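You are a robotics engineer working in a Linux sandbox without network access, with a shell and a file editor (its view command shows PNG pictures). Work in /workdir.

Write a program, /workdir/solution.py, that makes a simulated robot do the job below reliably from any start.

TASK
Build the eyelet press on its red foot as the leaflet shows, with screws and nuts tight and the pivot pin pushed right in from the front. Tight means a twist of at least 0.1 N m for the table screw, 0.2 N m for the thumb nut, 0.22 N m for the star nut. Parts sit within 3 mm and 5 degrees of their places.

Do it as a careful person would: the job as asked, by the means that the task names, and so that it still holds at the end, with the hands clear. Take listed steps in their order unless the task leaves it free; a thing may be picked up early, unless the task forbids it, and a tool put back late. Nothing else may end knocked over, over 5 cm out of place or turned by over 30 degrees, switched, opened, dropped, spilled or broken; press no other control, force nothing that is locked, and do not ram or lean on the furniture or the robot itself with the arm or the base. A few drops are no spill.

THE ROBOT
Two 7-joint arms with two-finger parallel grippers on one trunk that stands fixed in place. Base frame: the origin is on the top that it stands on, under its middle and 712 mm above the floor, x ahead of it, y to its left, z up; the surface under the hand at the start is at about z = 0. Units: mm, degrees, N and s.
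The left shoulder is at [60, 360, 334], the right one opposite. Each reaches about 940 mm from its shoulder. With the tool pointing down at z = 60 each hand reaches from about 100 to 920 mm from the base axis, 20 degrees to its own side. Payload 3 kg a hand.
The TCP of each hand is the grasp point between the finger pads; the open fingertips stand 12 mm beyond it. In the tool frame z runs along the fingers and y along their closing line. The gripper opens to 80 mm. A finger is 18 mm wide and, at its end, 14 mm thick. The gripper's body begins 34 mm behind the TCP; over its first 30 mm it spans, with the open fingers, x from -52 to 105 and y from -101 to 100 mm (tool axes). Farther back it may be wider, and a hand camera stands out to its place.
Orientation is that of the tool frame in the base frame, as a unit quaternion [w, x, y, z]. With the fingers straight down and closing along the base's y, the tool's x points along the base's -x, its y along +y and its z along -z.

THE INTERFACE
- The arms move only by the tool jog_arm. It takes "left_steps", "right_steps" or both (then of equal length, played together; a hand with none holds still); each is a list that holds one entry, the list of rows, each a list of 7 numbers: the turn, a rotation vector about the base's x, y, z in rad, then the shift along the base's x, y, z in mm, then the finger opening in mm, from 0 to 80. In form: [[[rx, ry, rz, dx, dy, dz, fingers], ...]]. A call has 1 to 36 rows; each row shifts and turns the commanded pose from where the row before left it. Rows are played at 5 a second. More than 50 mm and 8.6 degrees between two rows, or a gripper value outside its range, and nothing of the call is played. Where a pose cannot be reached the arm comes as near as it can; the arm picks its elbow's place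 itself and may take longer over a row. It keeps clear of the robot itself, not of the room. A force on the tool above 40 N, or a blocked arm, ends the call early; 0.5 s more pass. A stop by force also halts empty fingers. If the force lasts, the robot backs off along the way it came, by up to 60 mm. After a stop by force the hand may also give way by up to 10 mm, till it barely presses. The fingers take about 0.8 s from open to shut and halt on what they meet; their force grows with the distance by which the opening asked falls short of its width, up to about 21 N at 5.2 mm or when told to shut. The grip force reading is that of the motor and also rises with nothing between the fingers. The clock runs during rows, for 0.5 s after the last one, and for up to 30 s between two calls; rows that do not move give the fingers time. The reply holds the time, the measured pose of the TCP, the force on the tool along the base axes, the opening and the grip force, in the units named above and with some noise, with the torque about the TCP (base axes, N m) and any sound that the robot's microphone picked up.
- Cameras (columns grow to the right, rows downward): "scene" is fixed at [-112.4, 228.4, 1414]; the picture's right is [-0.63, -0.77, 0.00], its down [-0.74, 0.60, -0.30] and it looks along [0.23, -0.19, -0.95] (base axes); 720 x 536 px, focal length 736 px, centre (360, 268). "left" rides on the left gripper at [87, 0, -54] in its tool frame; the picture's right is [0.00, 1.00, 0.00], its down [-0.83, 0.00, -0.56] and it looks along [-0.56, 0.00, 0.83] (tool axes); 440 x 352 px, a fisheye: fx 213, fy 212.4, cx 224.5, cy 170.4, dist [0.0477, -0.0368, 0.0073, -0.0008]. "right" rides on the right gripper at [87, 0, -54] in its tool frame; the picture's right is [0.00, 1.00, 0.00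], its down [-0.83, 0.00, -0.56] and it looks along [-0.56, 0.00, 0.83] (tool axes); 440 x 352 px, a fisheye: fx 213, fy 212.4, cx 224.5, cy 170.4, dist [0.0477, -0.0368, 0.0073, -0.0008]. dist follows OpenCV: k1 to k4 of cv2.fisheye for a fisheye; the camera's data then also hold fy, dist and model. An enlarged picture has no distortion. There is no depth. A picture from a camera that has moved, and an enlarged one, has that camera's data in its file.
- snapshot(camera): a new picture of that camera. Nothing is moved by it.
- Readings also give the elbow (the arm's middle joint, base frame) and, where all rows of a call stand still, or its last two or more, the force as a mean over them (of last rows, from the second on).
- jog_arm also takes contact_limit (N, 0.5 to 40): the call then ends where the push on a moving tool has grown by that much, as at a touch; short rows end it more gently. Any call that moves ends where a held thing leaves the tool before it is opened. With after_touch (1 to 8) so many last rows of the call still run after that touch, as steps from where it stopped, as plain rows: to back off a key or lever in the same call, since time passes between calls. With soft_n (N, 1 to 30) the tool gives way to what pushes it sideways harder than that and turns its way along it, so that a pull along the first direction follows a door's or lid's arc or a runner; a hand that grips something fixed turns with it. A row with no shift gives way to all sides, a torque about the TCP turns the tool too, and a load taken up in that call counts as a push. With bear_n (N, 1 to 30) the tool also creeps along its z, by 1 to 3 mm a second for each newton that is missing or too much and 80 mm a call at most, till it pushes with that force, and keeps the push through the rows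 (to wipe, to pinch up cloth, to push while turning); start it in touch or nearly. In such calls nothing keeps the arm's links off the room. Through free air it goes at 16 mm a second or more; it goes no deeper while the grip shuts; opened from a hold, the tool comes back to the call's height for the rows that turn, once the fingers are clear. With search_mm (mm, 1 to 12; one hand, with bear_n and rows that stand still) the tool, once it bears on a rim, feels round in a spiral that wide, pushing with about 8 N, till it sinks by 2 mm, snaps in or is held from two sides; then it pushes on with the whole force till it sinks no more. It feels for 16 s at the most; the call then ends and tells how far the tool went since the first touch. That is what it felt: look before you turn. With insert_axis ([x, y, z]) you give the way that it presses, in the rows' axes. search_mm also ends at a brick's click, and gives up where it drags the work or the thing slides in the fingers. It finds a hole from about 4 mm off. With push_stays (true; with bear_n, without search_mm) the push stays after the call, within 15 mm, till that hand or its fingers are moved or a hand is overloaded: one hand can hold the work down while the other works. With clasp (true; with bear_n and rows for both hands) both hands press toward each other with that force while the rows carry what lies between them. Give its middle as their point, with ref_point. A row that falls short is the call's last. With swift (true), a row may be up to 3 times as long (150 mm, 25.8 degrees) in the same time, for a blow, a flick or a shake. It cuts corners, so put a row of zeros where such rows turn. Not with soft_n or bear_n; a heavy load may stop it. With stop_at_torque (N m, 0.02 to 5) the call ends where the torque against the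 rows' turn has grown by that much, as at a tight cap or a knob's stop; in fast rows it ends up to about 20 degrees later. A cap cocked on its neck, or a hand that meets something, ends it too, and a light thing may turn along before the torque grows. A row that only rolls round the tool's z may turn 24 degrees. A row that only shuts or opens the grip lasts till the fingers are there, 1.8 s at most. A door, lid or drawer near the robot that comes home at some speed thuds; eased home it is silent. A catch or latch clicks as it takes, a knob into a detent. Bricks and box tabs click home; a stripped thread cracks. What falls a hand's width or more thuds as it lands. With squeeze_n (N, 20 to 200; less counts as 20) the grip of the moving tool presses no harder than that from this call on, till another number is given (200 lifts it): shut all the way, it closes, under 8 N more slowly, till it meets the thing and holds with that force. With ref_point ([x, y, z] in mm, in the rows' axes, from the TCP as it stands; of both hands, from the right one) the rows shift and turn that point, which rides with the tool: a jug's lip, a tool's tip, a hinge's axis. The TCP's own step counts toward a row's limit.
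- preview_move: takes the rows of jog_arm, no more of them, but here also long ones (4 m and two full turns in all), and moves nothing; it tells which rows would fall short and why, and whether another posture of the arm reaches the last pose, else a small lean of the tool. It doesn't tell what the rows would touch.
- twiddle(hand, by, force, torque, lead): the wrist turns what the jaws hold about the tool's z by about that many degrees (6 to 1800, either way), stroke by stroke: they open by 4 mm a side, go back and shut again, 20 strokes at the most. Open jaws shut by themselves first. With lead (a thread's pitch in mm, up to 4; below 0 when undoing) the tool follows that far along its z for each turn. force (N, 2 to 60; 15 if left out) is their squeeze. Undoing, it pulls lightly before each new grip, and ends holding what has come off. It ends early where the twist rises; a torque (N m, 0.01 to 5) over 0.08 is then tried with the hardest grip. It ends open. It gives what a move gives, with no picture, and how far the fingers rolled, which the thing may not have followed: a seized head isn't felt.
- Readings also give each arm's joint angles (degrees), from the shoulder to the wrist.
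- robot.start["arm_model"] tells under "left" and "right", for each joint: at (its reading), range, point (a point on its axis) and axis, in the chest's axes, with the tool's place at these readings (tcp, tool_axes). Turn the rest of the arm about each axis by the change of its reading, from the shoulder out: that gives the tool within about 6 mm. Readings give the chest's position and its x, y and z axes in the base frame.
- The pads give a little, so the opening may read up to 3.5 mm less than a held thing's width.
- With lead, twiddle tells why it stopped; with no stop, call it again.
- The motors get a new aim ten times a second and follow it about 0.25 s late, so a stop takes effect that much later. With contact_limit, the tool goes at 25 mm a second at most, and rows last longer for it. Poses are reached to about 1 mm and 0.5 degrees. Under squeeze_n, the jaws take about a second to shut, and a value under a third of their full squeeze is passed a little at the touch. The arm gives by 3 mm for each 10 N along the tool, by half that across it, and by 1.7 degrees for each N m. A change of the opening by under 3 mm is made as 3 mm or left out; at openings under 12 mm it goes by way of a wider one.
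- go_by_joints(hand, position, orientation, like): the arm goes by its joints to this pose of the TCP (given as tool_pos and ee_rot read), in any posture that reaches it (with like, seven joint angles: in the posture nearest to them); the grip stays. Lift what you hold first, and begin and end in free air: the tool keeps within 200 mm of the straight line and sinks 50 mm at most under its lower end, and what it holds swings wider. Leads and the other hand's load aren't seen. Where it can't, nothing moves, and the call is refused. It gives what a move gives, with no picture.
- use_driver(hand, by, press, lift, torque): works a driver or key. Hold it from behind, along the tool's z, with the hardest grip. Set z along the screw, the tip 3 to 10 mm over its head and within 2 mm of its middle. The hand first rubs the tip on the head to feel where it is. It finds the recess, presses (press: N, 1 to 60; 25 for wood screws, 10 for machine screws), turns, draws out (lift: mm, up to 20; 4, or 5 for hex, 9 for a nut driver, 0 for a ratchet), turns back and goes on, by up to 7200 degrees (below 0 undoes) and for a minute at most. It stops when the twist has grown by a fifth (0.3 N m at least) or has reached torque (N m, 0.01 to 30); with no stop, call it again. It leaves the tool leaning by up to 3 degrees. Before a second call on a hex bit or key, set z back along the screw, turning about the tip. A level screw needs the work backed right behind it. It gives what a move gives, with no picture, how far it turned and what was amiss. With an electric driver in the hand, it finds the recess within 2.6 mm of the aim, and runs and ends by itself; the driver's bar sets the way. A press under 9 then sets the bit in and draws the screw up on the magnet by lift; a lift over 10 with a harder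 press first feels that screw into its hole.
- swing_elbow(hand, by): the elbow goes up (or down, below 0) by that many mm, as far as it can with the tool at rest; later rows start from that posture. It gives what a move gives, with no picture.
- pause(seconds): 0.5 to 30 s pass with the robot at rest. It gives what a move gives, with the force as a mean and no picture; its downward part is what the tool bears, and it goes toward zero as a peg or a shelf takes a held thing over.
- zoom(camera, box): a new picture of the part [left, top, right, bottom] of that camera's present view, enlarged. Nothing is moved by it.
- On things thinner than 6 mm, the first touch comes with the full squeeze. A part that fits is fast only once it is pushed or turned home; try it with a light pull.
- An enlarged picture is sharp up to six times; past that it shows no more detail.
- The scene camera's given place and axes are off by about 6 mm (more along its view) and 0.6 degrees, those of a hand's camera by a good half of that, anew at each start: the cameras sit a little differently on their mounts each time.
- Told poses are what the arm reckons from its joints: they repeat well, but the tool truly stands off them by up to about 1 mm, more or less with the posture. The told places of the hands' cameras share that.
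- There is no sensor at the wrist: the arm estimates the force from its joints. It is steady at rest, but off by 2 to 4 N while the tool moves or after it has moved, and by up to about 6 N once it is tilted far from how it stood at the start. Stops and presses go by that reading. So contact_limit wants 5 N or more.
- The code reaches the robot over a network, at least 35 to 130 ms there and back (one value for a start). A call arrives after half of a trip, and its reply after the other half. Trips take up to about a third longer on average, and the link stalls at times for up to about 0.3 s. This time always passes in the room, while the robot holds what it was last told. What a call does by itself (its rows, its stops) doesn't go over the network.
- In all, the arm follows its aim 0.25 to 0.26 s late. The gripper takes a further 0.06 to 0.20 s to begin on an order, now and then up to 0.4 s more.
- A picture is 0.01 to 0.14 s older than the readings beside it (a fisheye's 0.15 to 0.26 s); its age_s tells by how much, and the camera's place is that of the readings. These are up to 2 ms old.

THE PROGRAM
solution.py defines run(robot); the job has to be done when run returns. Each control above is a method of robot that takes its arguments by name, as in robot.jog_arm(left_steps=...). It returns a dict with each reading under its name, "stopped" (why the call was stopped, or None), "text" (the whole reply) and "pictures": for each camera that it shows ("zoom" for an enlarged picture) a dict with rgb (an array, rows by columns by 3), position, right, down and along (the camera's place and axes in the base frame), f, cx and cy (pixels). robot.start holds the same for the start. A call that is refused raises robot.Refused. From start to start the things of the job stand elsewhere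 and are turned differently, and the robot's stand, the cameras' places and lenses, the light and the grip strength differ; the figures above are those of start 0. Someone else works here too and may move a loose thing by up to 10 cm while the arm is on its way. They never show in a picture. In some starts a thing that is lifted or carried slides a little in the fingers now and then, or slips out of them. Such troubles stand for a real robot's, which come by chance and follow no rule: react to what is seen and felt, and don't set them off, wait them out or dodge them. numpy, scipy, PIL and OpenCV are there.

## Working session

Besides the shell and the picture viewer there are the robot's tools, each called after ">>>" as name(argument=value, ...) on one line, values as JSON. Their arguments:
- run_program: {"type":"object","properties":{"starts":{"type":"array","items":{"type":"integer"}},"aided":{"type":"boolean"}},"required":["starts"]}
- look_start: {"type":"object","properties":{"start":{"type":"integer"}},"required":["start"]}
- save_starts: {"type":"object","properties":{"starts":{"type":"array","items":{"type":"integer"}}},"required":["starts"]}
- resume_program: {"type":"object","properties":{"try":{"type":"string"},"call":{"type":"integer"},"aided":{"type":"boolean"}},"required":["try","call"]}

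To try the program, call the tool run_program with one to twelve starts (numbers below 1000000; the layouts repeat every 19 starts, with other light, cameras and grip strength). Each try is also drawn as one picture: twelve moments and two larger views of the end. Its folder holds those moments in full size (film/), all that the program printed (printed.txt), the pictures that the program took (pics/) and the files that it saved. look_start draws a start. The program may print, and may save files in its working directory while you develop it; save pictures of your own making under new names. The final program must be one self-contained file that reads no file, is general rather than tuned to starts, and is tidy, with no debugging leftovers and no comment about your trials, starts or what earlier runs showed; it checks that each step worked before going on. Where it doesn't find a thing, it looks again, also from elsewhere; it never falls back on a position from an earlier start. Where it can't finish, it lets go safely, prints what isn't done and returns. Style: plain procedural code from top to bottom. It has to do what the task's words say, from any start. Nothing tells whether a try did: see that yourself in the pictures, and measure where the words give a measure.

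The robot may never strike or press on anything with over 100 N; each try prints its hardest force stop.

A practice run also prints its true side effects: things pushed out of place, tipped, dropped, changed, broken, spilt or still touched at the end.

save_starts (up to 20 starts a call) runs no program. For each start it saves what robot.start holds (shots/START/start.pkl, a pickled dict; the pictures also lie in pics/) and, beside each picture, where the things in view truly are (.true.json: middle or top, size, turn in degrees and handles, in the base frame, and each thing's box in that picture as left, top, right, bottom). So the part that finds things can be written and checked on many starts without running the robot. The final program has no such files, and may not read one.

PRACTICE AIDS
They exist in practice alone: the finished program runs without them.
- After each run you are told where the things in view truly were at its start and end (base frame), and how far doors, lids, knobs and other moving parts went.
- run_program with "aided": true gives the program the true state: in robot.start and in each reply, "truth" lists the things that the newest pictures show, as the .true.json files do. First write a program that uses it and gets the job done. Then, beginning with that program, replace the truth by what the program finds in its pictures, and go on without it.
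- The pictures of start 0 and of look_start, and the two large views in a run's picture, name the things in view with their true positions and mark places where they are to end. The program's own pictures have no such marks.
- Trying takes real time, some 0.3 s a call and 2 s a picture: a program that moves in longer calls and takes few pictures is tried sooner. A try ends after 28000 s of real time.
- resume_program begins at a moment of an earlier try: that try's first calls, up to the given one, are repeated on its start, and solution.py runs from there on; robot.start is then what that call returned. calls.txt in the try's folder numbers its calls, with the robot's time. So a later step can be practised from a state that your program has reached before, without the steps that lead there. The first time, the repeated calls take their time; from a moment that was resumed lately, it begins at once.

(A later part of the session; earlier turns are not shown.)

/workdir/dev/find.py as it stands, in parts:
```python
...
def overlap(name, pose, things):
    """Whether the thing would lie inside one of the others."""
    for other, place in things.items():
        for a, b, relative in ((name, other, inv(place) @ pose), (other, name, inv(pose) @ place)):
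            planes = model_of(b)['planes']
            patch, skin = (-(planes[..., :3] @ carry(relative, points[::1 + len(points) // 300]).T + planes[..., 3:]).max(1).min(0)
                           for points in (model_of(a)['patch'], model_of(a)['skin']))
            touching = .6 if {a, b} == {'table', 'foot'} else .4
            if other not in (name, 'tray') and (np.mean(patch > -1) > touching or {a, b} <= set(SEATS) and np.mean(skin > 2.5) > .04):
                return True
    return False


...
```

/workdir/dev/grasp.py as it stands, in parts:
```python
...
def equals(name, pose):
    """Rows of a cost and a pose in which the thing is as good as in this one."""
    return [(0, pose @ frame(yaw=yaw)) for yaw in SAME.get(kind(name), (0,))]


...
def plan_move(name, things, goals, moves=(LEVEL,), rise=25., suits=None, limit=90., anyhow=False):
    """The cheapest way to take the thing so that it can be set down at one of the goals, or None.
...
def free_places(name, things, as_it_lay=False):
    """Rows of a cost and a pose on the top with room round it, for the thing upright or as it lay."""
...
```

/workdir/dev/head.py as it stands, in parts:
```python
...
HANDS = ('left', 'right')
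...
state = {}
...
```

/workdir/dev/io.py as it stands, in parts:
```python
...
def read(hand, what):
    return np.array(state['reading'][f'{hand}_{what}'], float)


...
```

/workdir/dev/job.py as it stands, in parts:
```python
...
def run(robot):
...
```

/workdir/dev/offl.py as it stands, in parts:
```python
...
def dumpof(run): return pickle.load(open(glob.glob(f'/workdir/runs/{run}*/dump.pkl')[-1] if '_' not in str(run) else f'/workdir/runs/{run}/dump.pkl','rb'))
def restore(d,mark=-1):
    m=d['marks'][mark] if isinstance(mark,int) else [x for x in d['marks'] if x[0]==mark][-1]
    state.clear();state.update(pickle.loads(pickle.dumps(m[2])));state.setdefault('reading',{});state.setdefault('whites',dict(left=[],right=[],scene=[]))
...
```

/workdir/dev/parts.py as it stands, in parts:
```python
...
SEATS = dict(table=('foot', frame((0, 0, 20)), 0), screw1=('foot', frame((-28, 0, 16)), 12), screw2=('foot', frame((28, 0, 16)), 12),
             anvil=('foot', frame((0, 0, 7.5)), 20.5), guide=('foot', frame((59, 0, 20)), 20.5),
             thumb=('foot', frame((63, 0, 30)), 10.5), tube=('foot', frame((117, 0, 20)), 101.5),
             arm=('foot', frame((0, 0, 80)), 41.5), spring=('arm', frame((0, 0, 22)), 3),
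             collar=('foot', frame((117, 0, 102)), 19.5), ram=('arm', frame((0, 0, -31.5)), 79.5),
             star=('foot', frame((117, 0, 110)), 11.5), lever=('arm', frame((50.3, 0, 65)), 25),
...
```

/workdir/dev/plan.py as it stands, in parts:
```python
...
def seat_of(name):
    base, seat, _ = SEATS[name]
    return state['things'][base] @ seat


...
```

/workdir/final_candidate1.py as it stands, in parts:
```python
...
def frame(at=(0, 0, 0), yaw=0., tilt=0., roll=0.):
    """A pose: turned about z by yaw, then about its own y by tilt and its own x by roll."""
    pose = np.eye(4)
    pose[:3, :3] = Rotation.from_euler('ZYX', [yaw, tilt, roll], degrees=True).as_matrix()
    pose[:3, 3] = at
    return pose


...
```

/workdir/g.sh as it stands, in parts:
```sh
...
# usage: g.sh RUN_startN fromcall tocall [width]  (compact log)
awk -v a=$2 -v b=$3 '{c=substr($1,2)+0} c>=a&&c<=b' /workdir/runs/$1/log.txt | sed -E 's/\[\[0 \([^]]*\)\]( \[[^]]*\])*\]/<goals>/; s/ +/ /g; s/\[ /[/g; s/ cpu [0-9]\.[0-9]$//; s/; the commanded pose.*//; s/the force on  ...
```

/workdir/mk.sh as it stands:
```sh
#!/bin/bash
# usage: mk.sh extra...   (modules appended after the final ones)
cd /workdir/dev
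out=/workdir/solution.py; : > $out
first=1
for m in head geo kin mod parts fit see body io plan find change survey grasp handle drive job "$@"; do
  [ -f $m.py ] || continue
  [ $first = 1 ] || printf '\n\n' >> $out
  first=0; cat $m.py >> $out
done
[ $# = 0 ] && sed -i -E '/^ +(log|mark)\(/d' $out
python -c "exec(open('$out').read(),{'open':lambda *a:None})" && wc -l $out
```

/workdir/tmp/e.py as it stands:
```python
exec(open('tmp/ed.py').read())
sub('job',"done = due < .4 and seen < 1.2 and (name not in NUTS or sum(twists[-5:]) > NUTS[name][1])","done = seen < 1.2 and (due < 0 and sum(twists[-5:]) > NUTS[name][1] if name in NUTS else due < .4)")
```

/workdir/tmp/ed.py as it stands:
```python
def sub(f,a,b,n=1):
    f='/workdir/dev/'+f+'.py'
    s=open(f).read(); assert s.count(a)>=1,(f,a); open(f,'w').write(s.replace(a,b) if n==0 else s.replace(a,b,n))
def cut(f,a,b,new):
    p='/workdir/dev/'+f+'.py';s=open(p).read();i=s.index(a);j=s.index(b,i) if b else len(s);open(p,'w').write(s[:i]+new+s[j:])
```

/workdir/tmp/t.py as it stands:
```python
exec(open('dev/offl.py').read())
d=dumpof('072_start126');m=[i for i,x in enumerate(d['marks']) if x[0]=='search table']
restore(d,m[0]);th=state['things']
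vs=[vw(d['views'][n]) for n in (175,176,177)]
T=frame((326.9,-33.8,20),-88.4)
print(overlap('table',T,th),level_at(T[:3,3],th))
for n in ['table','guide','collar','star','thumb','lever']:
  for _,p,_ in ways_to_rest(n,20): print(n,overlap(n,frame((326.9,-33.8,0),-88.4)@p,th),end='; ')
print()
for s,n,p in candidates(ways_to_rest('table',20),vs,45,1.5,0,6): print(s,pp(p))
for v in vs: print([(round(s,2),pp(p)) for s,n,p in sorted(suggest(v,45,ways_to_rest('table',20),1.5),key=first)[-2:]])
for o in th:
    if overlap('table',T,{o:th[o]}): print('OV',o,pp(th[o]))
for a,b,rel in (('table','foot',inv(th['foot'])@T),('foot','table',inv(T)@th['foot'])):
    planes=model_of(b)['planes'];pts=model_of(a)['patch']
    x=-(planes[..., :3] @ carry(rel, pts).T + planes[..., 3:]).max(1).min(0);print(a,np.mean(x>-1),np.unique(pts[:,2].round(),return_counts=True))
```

```bash
cd /workdir && python - <<'E'
exec(open('tmp/ed.py').read())
sub('find',"""            touching = .6 if {a, b} == {'table', 'foot'} else .4
            if other not in (name, 'tray') and (np.mean(patch > -1) > touching or {a, b} <= set(SEATS) and np.mean(skin > 2.5) > .04):""",
"""            depth = 3 if {a, b} == {'table', 'foot'} else -1
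            if other not in (name, 'tray') and (np.mean(patch > depth) > .4 or {a, b} <= set(SEATS) and np.mean(skin > 2.5) > .04):""")
E
cat >> tmp/t.py <<'E'
print([(z,overlap('table',frame((326.9,-33.8,z),-88.4),th)) for z in (-3,0,3,6,10,14,17,19)])
E
python tmp/t.py
```

```text
False 19.0
table False; guide False; guide False; guide False; guide False; guide False; guide False; collar False; star False; star False; star False; thumb False; thumb False; thumb False; thumb False; lever False; lever False; 
0.7128512115210541 (327.3 -33.9 22.3 | 91.6 -0.0 0.0)
[(np.float32(0.46), '(329.5 -35.0 20.0 | 90.0 0.0 0.0)')]
[(np.float32(0.44), '(326.5 -33.5 20.0 | 90.0 0.0 0.0)')]
[(np.float32(0.48), '(326.5 -35.0 20.0 | 90.0 0.0 0.0)')]
table 0.9078014184397163 (array([0., 5.]), array([128,  13]))
foot 0.0 (array([ 1.,  5.,  8., 12., 15., 19.]), array([61,  5,  5, 10,  7, 58]))
[(-3, False), (0, False), (3, False), (6, True), (10, True), (14, True), (17, False), (19, False)]
```

```bash
cd /workdir && python - <<'E'
exec(open('tmp/ed.py').read())
sub('find',"""            depth = 3 if {a, b} == {'table', 'foot'} else -1
            if other not in (name, 'tray') and (np.mean(patch > depth) > .4 or {a, b} <= set(SEATS) and np.mean(skin > 2.5) > .04):""",
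"""            inside = skin > 2.5 if {a, b} == {'table', 'foot'} else patch > -1
            if other not in (name, 'tray') and (np.mean(inside) > .4 or {a, b} <= set(SEATS) and np.mean(skin > 2.5) > .04):""")
E
python tmp/t.py; cat dev/drive.py dev/debug.py; ls tmp/*.py
```

```text
False 19.0
table False; guide False; guide False; guide False; guide False; guide False; guide False; collar False; star False; star False; star False; thumb False; thumb False; thumb False; thumb False; lever False; lever False; 
0.7128512115210541 (327.3 -33.9 22.3 | 91.6 -0.0 0.0)
[(np.float32(0.46), '(329.5 -35.0 20.0 | 90.0 0.0 0.0)')]
[(np.float32(0.44), '(326.5 -33.5 20.0 | 90.0 0.0 0.0)')]
[(np.float32(0.48), '(326.5 -35.0 20.0 | 90.0 0.0 0.0)')]
table 0.9078014184397163 (array([0., 5.]), array([128,  13]))
foot 0.0 (array([ 1.,  5.,  8., 12., 15., 19.]), array([61,  5,  5, 10,  7, 58]))
[(-3, True), (0, True), (3, True), (6, True), (10, True), (14, True), (17, False), (19, False)]
REAR, TIP_DOWN = frame((-80, 0, 0), tilt=90), frame((0, 0, 101), tilt=90)
SCREW_TWIST = .45


def leaves_rear_free(grip):
    return upright(grip) and hands_gap((grip, 33), (REAR, 33)) > 5


def from_behind(hand):
    return state['held'][hand][1][2, 0] > .9


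def get_driver():
    """Gives the hand that holds the driver from behind."""
    hand = holder('driver') or fetch('driver', [], suits=leaves_rear_free)
    if not from_behind(hand):
        mark('held driver')
        state['first grip'] = inv(state['held'][hand][1]), state['width'][hand]
        hand_over(hand, REAR, 33)
        mark('passed driver')
    return holder('driver')


def shaft_end(views):
    """The pixel at which the driver ends, from the edges that stay put in pictures with different backgrounds."""
    slopes = [sum(dot(slope, slope) for slope in (cv2.Sobel(view['tone'], cv2.CV_32F, *order) for order in ((1, 0), (0, 1))))
              / (4 * view['grain']) ** 2 for view in views]
    lasting = np.sqrt(np.sort(slopes, axis=0)[1])
    for least in (7, 10, 14, 5):
        mask = cv2.morphologyEx(np.uint8(lasting > least), cv2.MORPH_CLOSE, np.ones((1, 25)))
        count, labels, stats, _ = cv2.connectedComponentsWithStats(cv2.morphologyEx(mask, cv2.MORPH_OPEN, np.ones((41, 15))))
        if count > 1:
            rows, columns = np.nonzero(labels == 1 + stats[1:, cv2.CC_STAT_AREA].argmax())
            end = columns[rows < rows.min() + 20]
            if 4.5 < len(end) / 20 * 245 / views[0]['f'] < 8.3:
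                return np.array([np.median(end) + .5, rows.min() + 2])
    raise Trouble('the tip of the driver is not to be seen')


def see_tip(hand):
    """Sees how the driver, held from behind, leans in the fingers."""
    start, views, length = tool(hand), [], np.linalg.norm(carry(state['held'][hand][1], (101, 0, 0)))
    for shift in disc(30, sides=5):
        glide(hand, start @ frame((*shift, 0)), contact_limit=10)
        views += pictures(hand, carry(tool(hand), (0, 0, 181)), 55)
    eye = state['lens'][hand]['place'] @ state['mount'][hand]
    ray = unit(eye[:3, :3] @ np.r_[(shaft_end(views) - views[0]['centre']) / views[0]['f'], 1])
    ahead = -ray @ eye[:3, 3]
    tip = eye[:3, 3] + ray * (ahead + np.sqrt(length ** 2 + ahead ** 2 - eye[:3, 3] @ eye[:3, 3]))
    log('TIP', views[-1]['n'], tip)
    state['held'][hand] = 'driver', nudge([0, 0, 0, *np.degrees(np.cross(UP, tip / length))]) @ frame((0, 0, length - 101), tilt=-90)


def touch_with_tip(hand, place, within):
    """Lowers the upright driver onto a place; gives how far above it the tip seems to have stopped."""
    target = seen_shift(hand, 'foot', place[:3, 3]) @ place @ TIP_DOWN @ inv(state['held'][hand][1])
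    careful(hand, raised(target, 22))
    careful(hand, raised(target, within))
    line_up(hand, raised(target, within), .4)
    advance(hand, -UP, 2 * within + 2, 6)
    return (tool(hand) - target)[2, 3]


def turn_driver(hand):
    """Presses the bit on a screw's head and turns it, till the twist has grown or the wrist has had its turn. Tells which."""
    before = read(hand, 'ft_torque')[2]
    jog(hand, [STILL] * 5, bear_n=10)
    idle, twists = (before + read(hand, 'ft_torque')[2]) / 2, [0, 0]
    while len(twists) < 22 and np.mean(twists[-2:]) < SCREW_TWIST:
        jog(hand, [[0, 0, -np.radians(5), 0, 0, 0]] * 2 + [STILL] * 2, bear_n=10)
        twists.append(read(hand, 'ft_torque')[2] - idle)
    log('   turns', np.array(twists), read(hand, 'width'))
    jog(hand, [[0, 0, np.radians(2.5), 0, 0, 2]] * 6)
    return np.mean(twists[-2:]) >= SCREW_TWIST


def drive_once(name):
    """Sets the bit on a screw and gives it the wrist's whole turn at the most. Tells if the screw got tight."""
    hand, foot = get_driver(), state['things']['foot']
    head = foot @ frame((SEATS[name][1][0, 3], 0, 32))
    plan = bring(hand, [(0, head @ frame(yaw=yaw) @ TIP_DOWN) for yaw in ANY_WAY], [frame(roll=roll) for roll in range(0, 201, 50)], 40)
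    head = plan['place'] @ inv(TIP_DOWN)
    see_tip(hand)
    longer = touch_with_tip(hand, frame(carry(foot, (0, 16, 28)) - head[:3, 3]) @ head, 10)
    log('longer', longer)
    state['held'][hand] = 'driver', state['held'][hand][1] @ frame((longer, 0, 0))
    careful(hand, raised(tool(hand), 44), limit=20)
    careful(hand, raised(head, 40) @ TIP_DOWN @ inv(state['held'][hand][1]))
    see_tip(hand)
    touch_with_tip(hand, head, 3.5)
    tight = turn_driver(hand)
    careful(hand, raised(tool(hand), (plan['top'] - tool(hand))[2, 3]), 2, 20)
    return tight


def drive(name):
    """Tightens a screw that has been run down: the bit turns on the head till it drops in and the twist has grown."""
    if not any(drive_once(name) for _ in range(3)):
        raise Trouble(f'{name} did not get tight')


def put_back(name):
    """Lays the driver where it was taken from, or beside that place."""
    if name not in state['homes']:
        return
    home, others = state['homes'][name], cKDTree(points_of(without(state['things'], name)))
    strayed = (state['first seen'].get(name, home) - home)[:3, 3] * [1, 1, 0]
    home = frame(unit(strayed) * min(np.linalg.norm(strayed) / 2, 35)) @ home
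    if name in state['things'] and alike(state['things'][name], home, 30, 15):
        return
    places = [(np.hypot(*shift) / 3, frame((*shift, 0)) @ home) for shift in [(0, 0), *disc(30, sides=6), *disc(60, sides=8)]]
    goals = [(cost, place) for cost, place in places if others.query(points_of({name: place}))[0].min() > 3]
    goals.append((np.linalg.norm(strayed) / 3, state['homes'][name]))
    hand = holder(name) or fetch(name, goals)
    if from_behind(hand):
        hand_over(hand, *state['first grip'])
    try:
        set_down(holder(name), goals)
    except NoWay:
        put_aside(holder(name))
        set_down(fetch(name, goals), goals)


# ---- development only ----
import pickle, time, functools, traceback, warnings; warnings.simplefilter("ignore")
np.set_printoptions(precision=2, suppress=True, linewidth=170)
LOG = open('log.txt', 'w'); VIEWS = []; T0 = time.time(); CALLS = [0]
def log(*a): print('[%d %.0fs]' % (CALLS[0], state.get('reading', {}).get('clock', 0)), *a, file=LOG, flush=True)
def pp(T): return '(%.1f %.1f %.1f | %.1f %.1f %.1f)' % (*T[:3, 3], *Rotation.from_matrix(T[:3, :3]).as_euler('ZYX', degrees=True))
def short(a):
    if isinstance(a, np.ndarray): return pp(a) if a.shape == (4, 4) else str(a) if a.size < 9 else '<arr>'
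    if isinstance(a, (list, tuple)): return '[' + ' '.join(short(x) for x in a) + ']' if len(a) < 9 else '<%d>' % len(a)
    if isinstance(a, dict) and 'grip' in a: return '<%s tilt %.0f cost %.0f %.0f wait %.0f at %s top %s>' % (a['hand'], np.degrees(np.arcsin(a['grip'][2, 0])), a['cost'], a.get('total', 0), a['wait'][0], pp(a['place'] @ a['grip'] @ FLIP), a['top'][:3, 3].round())
    if isinstance(a, dict): return '<view>' if 'tone' in a else '{' + ' '.join(f'{k}={short(v)}' for k, v in a.items()) + '}' if len(a) < 9 and 'tree' not in a else '<dict>'
    return '%.2f' % a if isinstance(a, float) else str(a)
def traced(*names):
    for n in names:
        def wrap(f):
            @functools.wraps(f)
            def g(*a, **k):
                t = time.process_time()
                try: r = f(*a, **k)
                except Exception as e: log(f.__name__, *map(short, a), 'RAISED', repr(e)); raise
                log(f.__name__, *map(short, a), short(k) if k else '', '->', short(r), 'cpu %.1f' % (time.process_time() - t)); return r
            return g
        globals()[n] = wrap(globals()[n])
_ask, _make_view, _look = ask, make_view, look
def ask(control, **k):
    if state['reading'].get('clock', 0) > globals().get('CLOCK_CAP', 4700): raise SystemError('time cap')
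    try: r = _ask(control, **k)
    except state['robot'].Refused as e: log('REFUSED', control, str(e)[:200], k.get('hand'), np.round(k.get('like', 0)), *[read(h, 'joint angles').round() for h in HANDS]); raise
    CALLS[0] += 1
    extra = [l for l in r['text'].split('\n') if l and not l.startswith(('left_', 'right_', 'chest', 'clock', 'stops so far', 'head pan', 'left joints allow', 'right joints allow', 'hardest press of base'))]
    if control != 'zoom' and control != 'snapshot' and (extra or r.get('stopped')): log('  >', control, ' / '.join(extra)[:400])
    if 'leant' in ' '.join(extra) or 'robot' in ' '.join(extra) or 'at its end' in ' '.join(extra): log('JOINTS', 'left' if 'left_steps' in k else 'right', *[read(h, 'joint angles').tolist() for h in HANDS])
    return r
def make_view(camera, picture): return dict(_make_view(camera, picture), rgb=picture['rgb'])
def look(*a):
    v = _look(*a)
    if v:
        v['n'] = len(VIEWS); w = {k: x for k, x in v.items() if k not in ('tone', 'rgb')}
        VIEWS.append(dict(w, jpg=cv2.imencode('.webp', v['rgb'], [cv2.IMWRITE_WEBP_QUALITY, 97])[1], call=CALLS[0]))
    return v
def snapshot_state():
    s = {k: v for k, v in state.items() if k not in ('robot', 'reading', 'lens', 'rated', 'first map')}
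    s['lens'] = {c: {k: v for k, v in l.items() if k != 'rgb'} | dict(shape=l['rgb'].shape) for c, l in state['lens'].items()}
    return pickle.loads(pickle.dumps(s))
MARKS = []
def mark(tag): MARKS.append((tag, CALLS[0], snapshot_state())); log('MARK', tag)
def finish():
    mark('end'); pickle.dump(dict(views=VIEWS, marks=MARKS, fits=FITS), open('dump.pkl', 'wb'))
    log('real %.0f cpu %.0f' % (time.time() - T0, time.process_time()))

_settle = settle
QUIET = [0]
def settle(name, pose, views, spread, *a, **k):
    r = _settle(name, pose, views, spread, *a, **k)
    if not QUIET[0]:
        d = difference(pose, r[0]); R = k['about'][:3, :3] if k.get('about') is not None else np.eye(3)
        log('   fit', name, [v.get('n') for v in views], 'hold' if k.get('about') is not None else '', 'd', d[3:] @ R, np.degrees(d[:3] @ R), 'score %.2f sight %.2f' % r[1:])
        FITS.append((name, [v.get('n') for v in views], pose, r[0], k.get('things') or all_things(), CALLS[0]))
    return r
FITS = []
_candidates = candidates
def candidates(*a, **k):
    QUIET[0] += 1
    try: r = _candidates(*a, **k)
    finally: QUIET[0] -= 1
    for n in dict.fromkeys(x[1] for x in r):
        R = [x for x in r if x[1] == n]
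        log('   found', n, pp(R[0][2]), ' '.join('%.2f' % x[0] for x in R))
    return r
def resume(robot, blob):
    import base64, zlib
    CALLS[0] = FIRST_CALL
    state.update(pickle.loads(zlib.decompress(base64.b64decode(blob))), robot=robot, reading=dict(robot.start))
    state.setdefault('doubted', []); state.setdefault('passed', dict(left=[], right=[])); state['first map'] = np.float32(state['first map'])
    for l in state['lens'].values(): l['rgb'] = np.zeros(l['shape'], np.uint8)
_search = search
def search(name, views):
    mark('search ' + name)
    _search(name, views)
    log('RESULT', name, name in state['things'] and (pp(state['things'][name]), ball_of(name, state['things'][name])[:3]))
_examine = examine
def examine(name, place, hints):
    n = len(VIEWS); QUIET[0] += 1
    try: r = _examine(name, place, hints)
    finally: QUIET[0] -= 1
    r = sorted(r, key=first, reverse=True)
    log('EXAMINE', name, ball_of(name, place)[:3], 'views', n, len(VIEWS) - 1, *['%.2f %s' % (s, pp(p)) for s, p in r[:2]])
    if r: FITS.append((name, list(range(n, len(VIEWS))), place, r[0][1], all_things(), CALLS[0]))
    return r

_line_up = line_up
def line_up(hand, target, *a):
    n = CALLS[0]; _line_up(hand, target, *a)
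    if CALLS[0] - n > 9: log('   line_up miss', difference(tool(hand), target) * [57, 57, 57, 1, 1, 1])
traced('set_screw_in', 'straighten', 'plan_push', 'push_aside', 'plan_move', 'take', 'bring', 'aim', 'push_home', 'set_down', 'make_room', 'hand_over', 'refresh')
tmp/armyaw.py
tmp/bt.py
tmp/cand.py
tmp/cases.py
tmp/casetest.py
tmp/chg.py
tmp/crop.py
tmp/diag.py
tmp/dn.py
tmp/e.py
tmp/e1.py
tmp/e2.py
tmp/e20.py
tmp/e21.py
tmp/e22.py
tmp/e3.py
tmp/e4.py
tmp/e5.py
tmp/e6.py
tmp/e7.py
tmp/ed.py
tmp/elbow.py
tmp/falltest.py
tmp/fits.py
tmp/footz.py
tmp/g124.py
tmp/guidetest.py
tmp/guidetest2.py
tmp/h.py
tmp/hard.py
tmp/holdtest.py
tmp/holdtest2.py
tmp/mklay.py
tmp/mosaic.py
tmp/names.py
tmp/nearcol.py
tmp/off.py
tmp/one.py
tmp/pin2.py
tmp/pintest.py
tmp/plantest.py
tmp/pr.py
tmp/probe.py
tmp/probe2.py
tmp/q.py
tmp/r.py
tmp/refind.py
tmp/refit.py
tmp/refused.py
tmp/sc.py
tmp/scores.py
tmp/scr.py
tmp/sh.py
tmp/slid.py
tmp/spot.py
tmp/spots.py
tmp/springs.py
tmp/t.py
tmp/t116.py
tmp/t117.py
tmp/t2.py
tmp/tip55.py
tmp/tips.py
tmp/tips2.py
tmp/tips3.py
tmp/top.py
tmp/traypos.py
tmp/vis.py
tmp/why.py
tmp/why2.py
tmp/why3.py
tmp/why4.py
tmp/why5.py
tmp/why6.py
```

```bash
cd /workdir && for f in runs/0{41,42,62,65,67,72}*/log.txt; do grep -E "held thing left|RESULT| take " $f | grep -v TROUBLE | grep -B1 -A2 -E "^\S+ \S+ +> (jog_arm|go_by).*held thing left" | sed -E 's/; the commanded.*//; s/cost.*wait \S+//; s/top \[.*//; s/ +/ /g; s/, array.*//' | cut -c1-150 | sed "s|^|$(basename $(dirname $f)|cut -c10-) |"; done | grep -v "^[0-9]* --" | head -150
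```

```text
73 [1973 2918s] take ram <right tilt 0 at (478.3 -319.5 92.0 | 45.1 0.2 -0.1) 
73 [1974 2919s] > go_by_joints heard: thud / stopped (right hand): the held thing left the tool
73 [2098 3016s] RESULT spring False
73 [2110 3042s] RESULT ram ('(494.6 -318.5 5.9 | -110.9 -86.3 -0.0)'
76 [788 1166s] take guide <right tilt -15 at (219.0 110.8 15.7 | 87.3 -15.0 0.0) 
76 [837 1258s] > jog_arm stopped in row 11 (left hand): the held thing left the tool
76 [837 1258s] take thumb <left tilt 0 at (187.0 -266.2 18.5 | -150.1 -0.0 0.0) 
76 [931 1329s] RESULT thumb ('(219.7 -224.1 12.9 | 122.2 -90.0 -177.7)'
83 [725 1084s] take driver <left tilt 0 at (200.7 -36.2 15.8 | 89.8 -3.4 0.2) 
83 [914 1360s] > jog_arm stopped in row 4 (left hand): the held thing left the tool
83 [914 1360s] take anvil <left tilt 0 at (438.0 -102.2 33.5 | -29.9 -0.0 0.0) 
83 [1049 1490s] RESULT anvil ('(114.6 -225.5 0.0 | 128.0 -0.0 -0.0)'
103 [298 422s] take screw2 <left tilt 0 at (398.2 -287.9 35.0 | -39.2 -0.0 0.0) 
103 [300 428s] > go_by_joints heard: thud / stopped (left hand): the held thing left the tool
103 [480 684s] RESULT screw2 False
103 [587 790s] RESULT screw2 ('(417.4 -82.8 2.8 | -89.7 -81.5 0.0)'
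108 [149 150s] take table <right tilt 15 at (275.4 194.7 15.7 | -94.0 15.0 -0.0) 
108 [188 216s] > jog_arm stopped in row 14 (left hand): the held thing left the tool
108 [188 216s] take screw1 <left tilt 0 at (396.8 -249.2 35.0 | -96.5 0.0 0.0) 
108 [318 340s] RESULT screw1 ('(360.0 -282.9 10.7 | -169.5 -81.5 -0.0)'
109 [328 272s] take tube <right tilt 0 at (223.6 169.8 58.0 | 107.1 -0.0 0.0) 
109 [333 278s] > jog_arm heard: thud / stopped in row 5 (right hand): the held thing left the tool
109 [333 278s] bring right <65> RAISED Blocked('the right hand was stopped: stopped in row 5 (right hand): the held thing left the tool
109 [333 278s] set_down right <65> RAISED Blocked('the right hand was stopped: stopped in row 5 (right hand): the held thing left the tool
109 [537 535s] take screw2 <left tilt 0 at (414.2 -200.4 35.0 | -124.8 0.0 -0.0) 
109 [802 970s] > jog_arm stopped in row 5 (right hand): the held thing left the tool
109 [802 970s] take driver <right tilt 15 at (174.6 44.5 15.2 | 95.7 11.7 0.1) 
109 [903 1046s] RESULT driver ('(183.0 6.9 13.1 | -80.1 3.1 -0.0)'
109 [933 1113s] take driver <right tilt 0 at (175.8 48.1 16.4 | 99.9 -3.1 0.0) 
109 [1093 1338s] > jog_arm stopped in row 9 (right hand): the held thing left the tool
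109 [1093 1338s] bring right <16> RAISED Blocked('the right hand was stopped: stopped in row 9 (right hand): the held thing left the tool
109 [1093 1338s] set_down right <16> RAISED Blocked('the right hand was stopped: stopped in row 9 (right hand): the held thing left the tool
109 [2071 3023s] take star <left tilt -15 at (122.1 -214.9 20.2 | -104.7 -15.0 -0.0) 
109 [2077 3043s] > jog_arm stopped in row 9 (left hand): the held thing left the tool
109 [2101 3100s] take star <right tilt 0 at (419.7 201.1 18.0 | 130.2 0.0 0.2) 
109 [2253 3347s] take lever <right tilt 0 at (488.3 -396.1 16.6 | -16.7 1.3 -0.8) 
114 [453 714s] take driver <left tilt 0 at (199.3 -36.3 15.8 | 90.1 -3.4 -0.2) 
114 [455 718s] > go_by_joints stopped (left hand): the held thing left the tool
114 [553 786s] RESULT driver ('(220.9 -115.9 12.9 | -76.0 3.3 -0.0)'
114 [565 814s] take driver <left tilt 0 at (210.8 -75.3 16.3 | 104.0 -3.3 0.0) 
115 [878 1180s] take anvil <left tilt 0 at (298.6 -262.5 41.5 | -150.0 -0.0 -0.0) 
115 [916 1266s] > jog_arm heard: thud / stopped in row 16 (right hand): the held thing left the tool
115 [916 1266s] take guide <right tilt 30 at (139.4 158.1 16.9 | -58.2 30.0 0.0) 
115 [1019 1349s] RESULT guide ('(118.8 169.4 14.2 | 20.9 14.5 -180.0)'
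115 [1033 1406s] take guide <right tilt 15 at (115.5 171.9 15.4 | 110.0 -15.0 0.0) 
115 [1034 1408s] > go_by_joints heard: thud / stopped (right hand): the held thing left the tool
115 [1137 1500s] RESULT guide ('(459.7 -80.0 3.2 | -2.5 -10.1 0.2)'
115 [1340 1803s] RESULT guide ('(449.2 -74.8 24.0 | -92.5 0.0 -90.0)'
117 [151 160s] take table <right tilt -15 at (217.0 314.6 15.7 | 147.1 -15.0 0.0) 
117 [152 164s] > go_by_joints heard: thud / stopped (right hand): the held thing left the tool
117 [248 222s] RESULT table ('(200.5 54.0 0.0 | 16.6 0.0 0.0)'
117 [347 315s] RESULT driver ('(180.4 -73.8 12.1 | -109.1 4.2 0.0)'
119 [146 142s] > jog_arm stopped in row 5 (right hand): the held thing left the tool
119 [146 142s] take table <right tilt 15 at (131.6 80.2 15.7 | -37.7 15.0 -0.0) 
119 [245 206s] RESULT table ('(136.4 85.4 0.0 | 144.1 0.0 0.0)'
119 [261 247s] take table <right tilt 15 at (136.4 85.4 15.7 | -35.9 15.0 0.0) 
119 [301 309s] > jog_arm stopped in row 3 (left hand): the held thing left the tool
119 [301 309s] take screw1 <left tilt 0 at (414.8 -268.1 35.0 | -3.5 -0.0 0.0) 
119 [404 370s] RESULT screw1 ('(416.2 -269.2 8.0 | 35.5 -0.0 0.0)'
119 [476 505s] take screw2 <left tilt 0 at (412.1 -311.2 35.0 | 26.5 -0.0 0.0) 
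119 [478 512s] > go_by_joints heard: thud / stopped (left hand): the held thing left the tool
119 [651 717s] RESULT screw2 ('(253.8 3.6 2.8 | -170.4 -81.5 -0.0)'
119 [667 753s] take screw2 <left tilt -82 at (255.7 4.0 13.2 | 9.6 0.0 0.0) 
119 [1598 2046s] RESULT screw2 ('(438.9 -132.3 2.8 | 81.5 -81.5 0.0)'
119 [1622 2121s] > jog_arm stopped in row 15 (right hand): the held thing left the tool
119 [1622 2121s] take lever <right tilt 15 at (404.4 -118.6 19.8 | 92.1 12.6 -0.5) 
119 [1622 2121s] make_room screw2 <24> 55 <function fetch.<locals>.any_plan_for at 0x7f7f208cd940> RAISED Blocked('the right hand was stopped: stopped in 
121 [149 150s] take arm <left tilt 0 at (388.1 97.6 70.0 | -79.7 0.0 -0.0) 
121 [171 199s] > jog_arm stopped in row 11 (left hand): the held thing left the tool
121 [171 199s] take table <left tilt 0 at (306.7 123.0 13.5 | -97.6 -0.0 0.0) 
121 [273 270s] RESULT table ('(326.2 106.9 0.0 | 77.4 0.0 0.0)'
121 [1414 1736s] take anvil <left tilt 0 at (436.9 -103.8 33.5 | -30.0 -0.0 -0.0) 
121 [1446 1816s] > jog_arm stopped in row 5 (left hand): the held thing left the tool
121 [1446 1816s] take guide <left tilt -15 at (462.9 154.3 15.7 | -171.9 -15.0 -0.0) 
121 [1563 1923s] RESULT guide ('(461.0 155.8 0.0 | -171.7 0.0 0.0)'
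123 [1075 1779s] take spring <right tilt -15 at (115.9 154.6 24.2 | 164.9 -15.0 -0.0) 
123 [1076 1781s] > go_by_joints heard: thud / stopped (right hand): the held thing left the tool
123 [1175 1844s] RESULT spring ('(231.0 94.7 11.4 | -118.9 -90.0 4.5)'
123 [1195 1899s] > go_by_joints heard: thud, thud, thud / stopped (right hand): the held thing left the tool
123 [1195 1899s] take spring <right tilt -75 at (229.9 92.2 16.6 | 65.5 15.0 -0.0) 
123 [1410 2160s] RESULT spring ('(370.8 194.6 11.1 | 131.1 -90.0 175.4)'
123 [1432 2220s] > jog_arm stopped in row 11 (right hand): the held thing left the tool
123 [1432 2220s] take spring <right tilt -90 at (370.2 195.4 15.1 | 126.5 0.0 -0.0) 
123 [1540 2291s] RESULT spring ('(428.9 117.4 11.3 | -60.9 -90.0 0.0)'
126 [149 149s] take table <right tilt 15 at (273.0 80.8 15.7 | -4.2 15.0 -0.0) 
126 [155 160s] > jog_arm stopped in row 5 (right hand): the held thing left the tool
126 [309 323s] RESULT table False
126 [441 432s] RESULT table ('(326.9 -33.8 22.1 | -88.4 1.3 -2.5)'
128 [769 1087s] take anvil <left tilt 0 at (276.1 -48.5 33.5 | 135.1 -0.0 -0.0) 
128 [804 1175s] > jog_arm stopped in row 8 (right hand): the held thing left the tool
128 [804 1175s] take guide <right tilt -15 at (117.8 218.8 15.7 | 150.6 -15.0 -0.0) 
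128 [905 1252s] RESULT guide ('(167.9 197.3 0.0 | -121.4 0.0 0.0)'
131 [781 1181s] take anvil <right tilt 45 at (497.2 -593.4 37.1 | -60.3 45.0 -0.0) 
131 [784 1186s] > go_by_joints heard: thud / stopped (right hand): the held thing left the tool
131 [887 1246s] RESULT anvil ('(377.1 -271.1 4.8 | 176.6 -76.0 0.0)'
131 [900 1292s] take anvil <left tilt 75 at (393.5 -271.1 14.9 | 170.0 0.0 0.0) 
131 [925 1342s] RESULT anvil ('(216.0 -103.1 4.8 | -5.5 -76.0 0.0)'
131 [943 1387s] > go_by_joints heard: thud, thud / stopped (left hand): the held thing left the tool
131 [943 1387s] take anvil <left tilt -76 at (209.2 -102.5 13.2 | 174.5 0.0 -0.0) 
131 [1047 1446s] RESULT anvil ('(190.2 141.1 6.8 | -129.4 -73.8 -1.0)'
131 [1078 1516s] take anvil <right tilt -74 at (194.6 146.2 15.4 | 49.6 -0.0 0.3) 
131 [1206 1628s] > jog_arm stopped in row 5 (left hand): the held thing left the tool
131 [1206 1628s] take anvil <left tilt 0 at (194.5 -100.6 33.5 | -179.6 -0.3 0.3) 
131 [1349 1765s] RESULT anvil False
```

```bash
cd /workdir && grep -E "^\S+ \S+ <(left|right)" runs/062_start112/log.txt | cut -c1-160; (timeout 280 python tmp/plantest.py 17 & timeout 280 python tmp/plantest.py 16:guide:collar:table:spring:tube 4:spring:guide; wait)
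```

```text
[340 507s] <left tilt 0 cost 5 0 wait 30 at (334.2 -263.1 41.0 | -30.0 0.0 -0.0) top [ 334. -263.  166.]> 120
[452 691s] <left tilt 0 cost 3 0 wait 30 at (334.2 -207.1 41.0 | 5.0 0.0 -0.0) top [ 334. -207.  166.]> 240
[939 1676s] <left tilt 0 cost 7 0 wait 30 at (334.2 -298.1 52.5 | 130.0 0.0 0.0) top [ 334. -298.  158.]> 45
[1515 2620s] <left tilt 0 cost 10 0 wait 30 at (334.2 -352.1 130.0 | -30.0 0.0 -0.0) top [ 334. -352.  195.]> 120
17 231s driver (198 -301) take l30:28~ col11 colJ[  12.   28.   51.  132.  -69.    9. -143.], driver down (180 -100):3, driver (180 -100) take l0:1 | driver down (219 -280):48 | guide (504 -76) take r15:19, guide down (180 100):9, guide (180 100) take r30:28~ [75s] | thumb (316 -424) take r30:15~, thumb down (200 -80):9, thumb (200 -80) take l0:6 | star (160 -457) take r45:28~ col10, star down (220 0):9, star (220 0) take l0:10 | pin (303 -631) take r30:46
```

```bash
cd /workdir && grep -E "plan_move guide|take |set_down|make_room" runs/072_start130/log.txt | sed -E 's/\[\[0 \([^]]*\)\]( \[[^]]*\])*\]/<goals>/; s/<function [^>]*>//g' | cut -c1-170 | head -40; (timeout 200 python tmp/plantest.py 16:guide & timeout 200 python tmp/plantest.py 4:spring:guide 16:spring; wait)
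```

```text
[130 155s] take table <right tilt 30 cost 1 12 wait -45 at (325.2 282.6 16.9 | -56.0 30.0 -0.0) top [325. 283. 162.]>  -> None cpu 0.3
[163 227s] take screw1 <right tilt 0 cost 1 1 wait -45 at (405.0 -76.1 35.0 | 78.3 -0.0 -0.0) top [405. -76. 160.]>  -> None cpu 0.2
[201 296s] take screw2 <right tilt 0 cost 1 1 wait -45 at (407.5 -119.2 35.0 | -41.7 -0.0 0.0) top [ 407. -119.  160.]>  -> None cpu 0.2
[405 689s] take driver <right tilt 0 cost 1 1 wait -45 at (206.9 115.8 16.5 | 92.1 -2.7 0.1) top [207. 116. 161.]>  -> None cpu 0.3
[565 919s] set_down right <16>  -> None cpu 0.4
[577 950s] take anvil <right tilt 0 cost 1 1 wait -45 at (428.1 76.3 33.5 | -15.0 -0.0 -0.0) top [428.  76. 178.]>  -> None cpu 0.2
[597 982s] plan_move guide <dict> <goals> [(0.0 0.0 0.0 | 0.0 0.0 0.0)] 26.50  36  -> None cpu 8.0
[597 982s] plan_move guide <dict> <32> {limit=36 anyhow=False} -> None cpu 8.1
[597 982s] plan_move guide <dict> <goals> [(0.0 0.0 0.0 | 0.0 0.0 0.0)] 26.50  55  -> None cpu 13.9
[597 982s] plan_move guide <dict> <32> {limit=55 anyhow=False} -> None cpu 14.1
[597 982s] plan_move guide <dict> <goals> [(0.0 0.0 0.0 | 0.0 0.0 0.0)] 26.50  55  -> None cpu 15.4
[597 982s] plan_move guide <dict> <32> {limit=55 anyhow=False} -> None cpu 15.4
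[597 982s] plan_move guide <dict> <goals> [(0.0 0.0 0.0 | 0.0 0.0 0.0)] 26.50  55  -> None cpu 14.0
[597 982s] plan_move guide <dict> <32> {limit=55 anyhow=False} -> None cpu 14.0
[597 982s] plan_move guide <dict> <goals> [(0.0 0.0 0.0 | 0.0 0.0 0.0)] 26.50  55  -> None cpu 14.7
[597 982s] plan_move guide <dict> <32> {limit=55 anyhow=False} -> None cpu 14.7
[597 982s] plan_move guide <dict> <goals> [(0.0 0.0 0.0 | 0.0 0.0 0.0)] 26.50  55  -> None cpu 14.4
[597 982s] plan_move guide <dict> <32> {limit=55 anyhow=False} -> None cpu 13.3
[597 982s] plan_move guide <dict> <goals> [(0.0 0.0 0.0 | 0.0 0.0 0.0)] 26.50  55  -> None cpu 13.2
[597 982s] plan_move guide <dict> <32> {limit=55 anyhow=False} -> None cpu 13.7
[597 982s] plan_move guide <dict> <goals> [(0.0 0.0 0.0 | 0.0 0.0 0.0)] 26.50  55  -> None cpu 13.9
[597 982s] plan_move guide <dict> <32> {limit=55 anyhow=False} -> <right tilt 52 cost 18 50 wait 0 at (229.1 389.9 16.8 | -51.1 52.0 0.0) top [284. 335. 158.]> cpu 15.6
[597 982s] plan_move guide <dict> <goals> [(0.0 0.0 0.0 | 0.0 0.0 0.0)] 26.50  55  -> <left tilt -15 cost 3 17 wait 0 at (380.0 -360.0 15.7 | -90.0 -15.0 0.0) top [ 380. 
[597 982s] plan_move guide <dict> <goals> [(0.0 0.0 0.0 | 0.0 0.0 0.0)] 26.50  55  -> None cpu 14.3
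[597 982s] plan_move guide <dict> <32> {limit=55 anyhow=False} -> <right tilt 52 cost 18 50 wait 0 at (229.1 389.9 16.8 | -51.1 52.0 0.0) top [284. 335. 158.]> cpu 16.5
[597 982s] plan_move guide <dict> <goals> [(0.0 0.0 0.0 | 0.0 0.0 0.0)] 26.50  55  -> <left tilt -15 cost 3 17 wait 0 at (380.0 -360.0 15.7 | -90.0 -15.0 0.0) top [ 380. 
[612 1043s] take spring <right tilt -15 cost 16 25 wait 30 at (214.3 323.8 24.2 | 135.0 -15.0 -0.0) top [214. 246. 166.]>  -> None cpu 0.2
[623 1068s] set_down right <65>  -> None cpu 0.5
[623 1068s] make_room guide <goals> 55 .any_plan_for at 0x7ff0dd5ae8e0>  -> True cpu 256.2
[623 1068s] plan_move guide <dict> <goals> [(0.0 0.0 0.0 | 0.0 0.0 0.0)] 26.50  55  -> None cpu 14.2
[623 1068s] plan_move guide <dict> <32> {limit=55 anyhow=False} -> None cpu 14.4
[623 1068s] plan_move guide <dict> <goals> [(0.0 0.0 0.0 | 0.0 0.0 0.0)] 26.50  55  -> None cpu 15.6
[623 1068s] plan_move guide <dict> <32> {limit=55 anyhow=False} -> None cpu 15.1
[623 1068s] plan_move guide <dict> <goals> [(0.0 0.0 0.0 | 0.0 0.0 0.0)] 26.50  55  -> None cpu 14.5
[623 1068s] plan_move guide <dict> <32> {limit=55 anyhow=False} -> <right tilt 52 cost 16 48 wait 30 at (229.1 389.9 16.8 | -51.1 52.0 0.0) top [284. 335. 158.]> cpu 16.1
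[623 1068s] plan_move guide <dict> <goals> [(0.0 0.0 0.0 | 0.0 0.0 0.0)] 26.50  55  -> <left tilt -15 cost 3 17 wait 0 at (380.0 -360.0 15.7 | -90.0 -15.0 0.0) top [ 380.
[623 1068s] plan_move guide <dict> <goals> [(0.0 0.0 0.0 | 0.0 0.0 0.0)] 26.50  55  -> None cpu 13.3
[623 1068s] plan_move guide <dict> <32> {limit=55 anyhow=False} -> <right tilt 52 cost 16 52 wait 30 at (229.1 389.9 16.8 | -51.1 52.0 0.0) top [284. 335. 158.]> cpu 14.9
[623 1068s] plan_move guide <dict> <goals> [(0.0 0.0 0.0 | 0.0 0.0 0.0)] 26.50  55  -> <right tilt -15 cost 1 13 wait 30 at (300.0 320.0 15.7 | 180.0 -15.0 0.0) top [300.
[639 1129s] take tube <right tilt -15 cost 2 12 wait 30 at (240.5 265.1 60.2 | 160.0 -15.0 -0.0) top [240. 265. 198.]>  -> None cpu 0.3
4 57s guide (178 242) take r-15:21~, guide down (280 220):2, guide (280 220) take r-15:18 [40s] | spring (265 425) take r-15:33~
16 4s spring (211 324) take r-15:18~ col14
```

```bash
cd /workdir && for s in 126 127 128 129 130 131; do f=runs/072_start$s/log.txt; echo $s $(tail -1 $f) plan $(grep -E "plan_move|bring" $f | sed 's/.*cpu //' | awk '{s+=$1}END{print s}'); done; cat > tmp/t.py <<'E'
exec(open('dev/offl.py').read())
import cProfile,pstats
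d=dumpof('072_start130');restore(d,'mount anvil');state['reading']={h+'_joint angles':[-45,-30,0,115,0,95,0] for h in HANDS};th=state['things']
def f():
    print(plan_move('guide',th,equals('guide',seat_of('guide')),limit=55) is None)
    print(plan_move('spring',th,free_places('spring',th),limit=36) is None)
cProfile.run('f()','tmp/prof');pstats.Stats('tmp/prof').sort_stats('cumtime').print_stats(22)
E
python tmp/t.py | cut -c1-130; cat dev/head.py dev/body.py
```

```text
126 [2686 3555s] real 3586 cpu 555 plan 319.2
127 [1665 2659s] real 2596 cpu 204 plan 106.1
128 [1711 2710s] real 2765 cpu 403 plan 269.1
129 [1441 2377s] real 2426 cpu 224 plan 121.1
130 [1438 2578s] real 3009 cpu 747 plan 624.3
131 [1783 2173s] real 2422 cpu 341 plan 112.7
True
False
Mon Jan  4 04:27:53 2027    tmp/prof

         11550331 function calls (11452825 primitive calls) in 18.560 seconds

   Ordered by: cumulative time
   List reduced from 199 to 22 due to restriction <22>

   ncalls  tottime  percall  cumtime  percall filename:lineno(function)
        1    0.000    0.000   18.560   18.560 {built-in method builtins.exec}
        1    0.000    0.000   18.560   18.560 <string>:1(<module>)
        1    0.001    0.001   18.560   18.560 /workdir/tmp/t.py:4(f)
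        2    0.007    0.003   18.416    9.208 grasp.py:187(plan_move)
      218    0.476    0.002   18.251    0.084 grasp.py:132(reach)
     1638    0.023    0.000    7.374    0.005 grasp.py:106(tightness)
     1108    0.084    0.000    6.649    0.006 grasp.py:121(way_out)
101121/3615    0.020    0.000    6.078    0.002 {built-in method builtins.min}
    11486    0.008    0.000    6.072    0.001 grasp.py:108(<genexpr>)
     9848    1.135    0.000    6.064    0.001 plan.py:113(hand_gap)
     9802    2.875    0.000    4.751    0.000 plan.py:96(box_gap)
      653    0.048    0.000    4.743    0.007 plan.py:136(posture_for)
     2866    0.597    0.000    3.350    0.001 kin.py:47(inverse)
        2    0.000    0.000    3.203    1.602 grasp.py:200(setting)
   382694    2.654    0.000    2.654    0.000 {method 'reduce' of 'numpy.ufunc' objects}
     3295    2.293    0.001    2.465    0.001 plan.py:70(room_gaps)
     1566    0.023    0.000    1.930    0.001 plan.py:76(clearance)
    34392    0.082    0.000    1.513    0.000 kin.py:20(angle_about)
     3144    0.090    0.000    1.482    0.000 kin.py:24(forward)
     1582    0.120    0.000    1.298    0.001 body.py:30(arm_balls)


"""Builds the eyelet press on its foot, step by step as the leaflet shows. Units: mm, degrees, N."""
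from itertools import combinations, product

import cv2
import numpy as np
from scipy.optimize import least_squares
from scipy.sparse.csgraph import dijkstra
from scipy.spatial import cKDTree
from scipy.spatial.transform import Rotation

HANDS = ('left', 'right')
OTHER = {'left': 'right', 'right': 'left'}
state = {}


class Trouble(Exception):
    """A step did not work."""


class Blocked(Trouble):
    """An arm could not go the way that was planned."""


class NoWay(Trouble):
    """A thing cannot be set down where it is wanted with the grip that it is held in."""
def hand_boxes(opening):
    """The left half of a hand as boxes (low and high corners) in the tool frame: three of a finger, then the rest."""
    y = opening / 2
    return np.array([[[-10, y, -8], [10, y + 14, 12]], [[-10.5, y, -18], [10.5, y + 21, -8]],
                     [[-10.5, y, -34], [10.5, y + 27, -18]], [[-21, -102, -100], [21, 102, -33.3]],
                     [[-52, -17, -80], [-20, 17, -44]], [[20, -7, -100], [64, 7, -76]], [[64, -7, -95], [78, 7, -69]],
                     [[75, -15, -85], [94, 15, -47]], [[94, -15, -85], [101, 15, -52]], [[101, -15, -85], [107, 15, -57]],
                     [[-44, -44, -160], [44, 44, -100]]])


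def hand_points(opening):
    grid = np.mgrid[0:1:5j, 0:1:13j, 0:1:5j].reshape(3, -1).T
    points = np.concatenate([low + grid * (high - low) for low, high in hand_boxes(opening)])
    return np.r_[points, points * [1, -1, 1]]


def hand_balls(opening):
    y = opening / 2
    return np.array([*[[0, side * (y + 8), 2, 15] for side in (1, -1)], *[[0, side * (y + 13), -20, 20] for side in (1, -1)],
                     *[[0, place, height, 29] for place in (-82, -50, -17, 17, 50, 82) for height in (-53, -82)],
                     [-36, 0, -62, 28], [50, 0, -86, 20], [91, 0, -66, 28], [0, 0, -125, 52]])


def carry_balls(poses, balls):
    placed = np.tile(np.asarray(balls, float), (len(poses), 1, 1))
    placed[..., :3] = placed[..., :3] @ poses[:, :3, :3].transpose(0, 2, 1) + poses[:, None, :3, 3]
    return placed


def arm_balls(hand, joints):
    """Tool poses, and balls (x, y, z, radius) that cover the links from the shoulder to the wrist."""
    poses, s = forward(hand, joints)
    shoulder, z = SHOULDER[hand] + 0 * s['top'], poses[:, :3, 2]
    balls = [(shoulder + way * s['axis2'], 82) for way in (-68, 0, 68)]
    balls += [(shoulder + way * s['upper'], 64) for way in (70, 140, 210, 270)]
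    balls += [(s['elbow'] + way * s['axis4'], 64) for way in (-52, 0, 52)]
    balls += [(s['root'] + way * s['fore'] + aside * MIRROR[hand][0] * s['axis6'], radius) for way, aside, radius in
              ((60, 0, 64), (125, 5, 62), (190, 35, 56), (255, 66, 46), (320, 76, 46), (384, 76, 56), (384, 0, 58))]
    balls += [(s['knuckle'] + way * z, 54) for way in (-35, 10, 55)]
    return poses, np.stack([np.c_[centre, np.full(len(z), radius)] for centre, radius in balls], 1)


COLUMNS = np.array([[60 + x, side * 360, z, radius] for side in (1, -1) for x, z, radius in
                    ((0, 30, 80), (-70, 45, 94), (0, 110, 68), (0, 180, 66), (0, 250, 68))])
STAND = np.array([*[[19 - .222 * z, 0, z, 28] for z in range(130, 800, 30)], *[[-130, y, 860, 90] for y in (-50, 50)],
                  [0, 0, 8, 46], [0, 0, 55, 36], *[[x, 0, 100, 36] for x in (-100, -65, -30, 5)], *COLUMNS])
# The robot keeps itself out of a zone round each arm's column: balls that cover it, and its radius at some heights.
BERTHS = np.array([[65, side * 354, z, radius] for side in (1, -1) for z, radius in ((55, 99), (125, 99), (190, 86), (250, 88))])
BERTH_HEIGHTS, BERTH_RADII = (26, 32, 152, 158, 280), (82, 94, 94, 68, 90)


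def berth_gap(pose, opening):
    x, y, z = carry(pose, hand_points(opening)).T
    return (np.hypot(x - 65, np.abs(y) - 354) - np.interp(z, BERTH_HEIGHTS, BERTH_RADII)).min()


def robot_balls(hand, joints, carried, margin=0):
    poses, links = arm_balls(hand, joints)
    return np.r_[links[0] + [0, 0, 0, margin], carry_balls(poses, carried)[0]]
```

```bash
cd /workdir && ./mk.sh debug step t2
```

```text
2609 /workdir/solution.py
```

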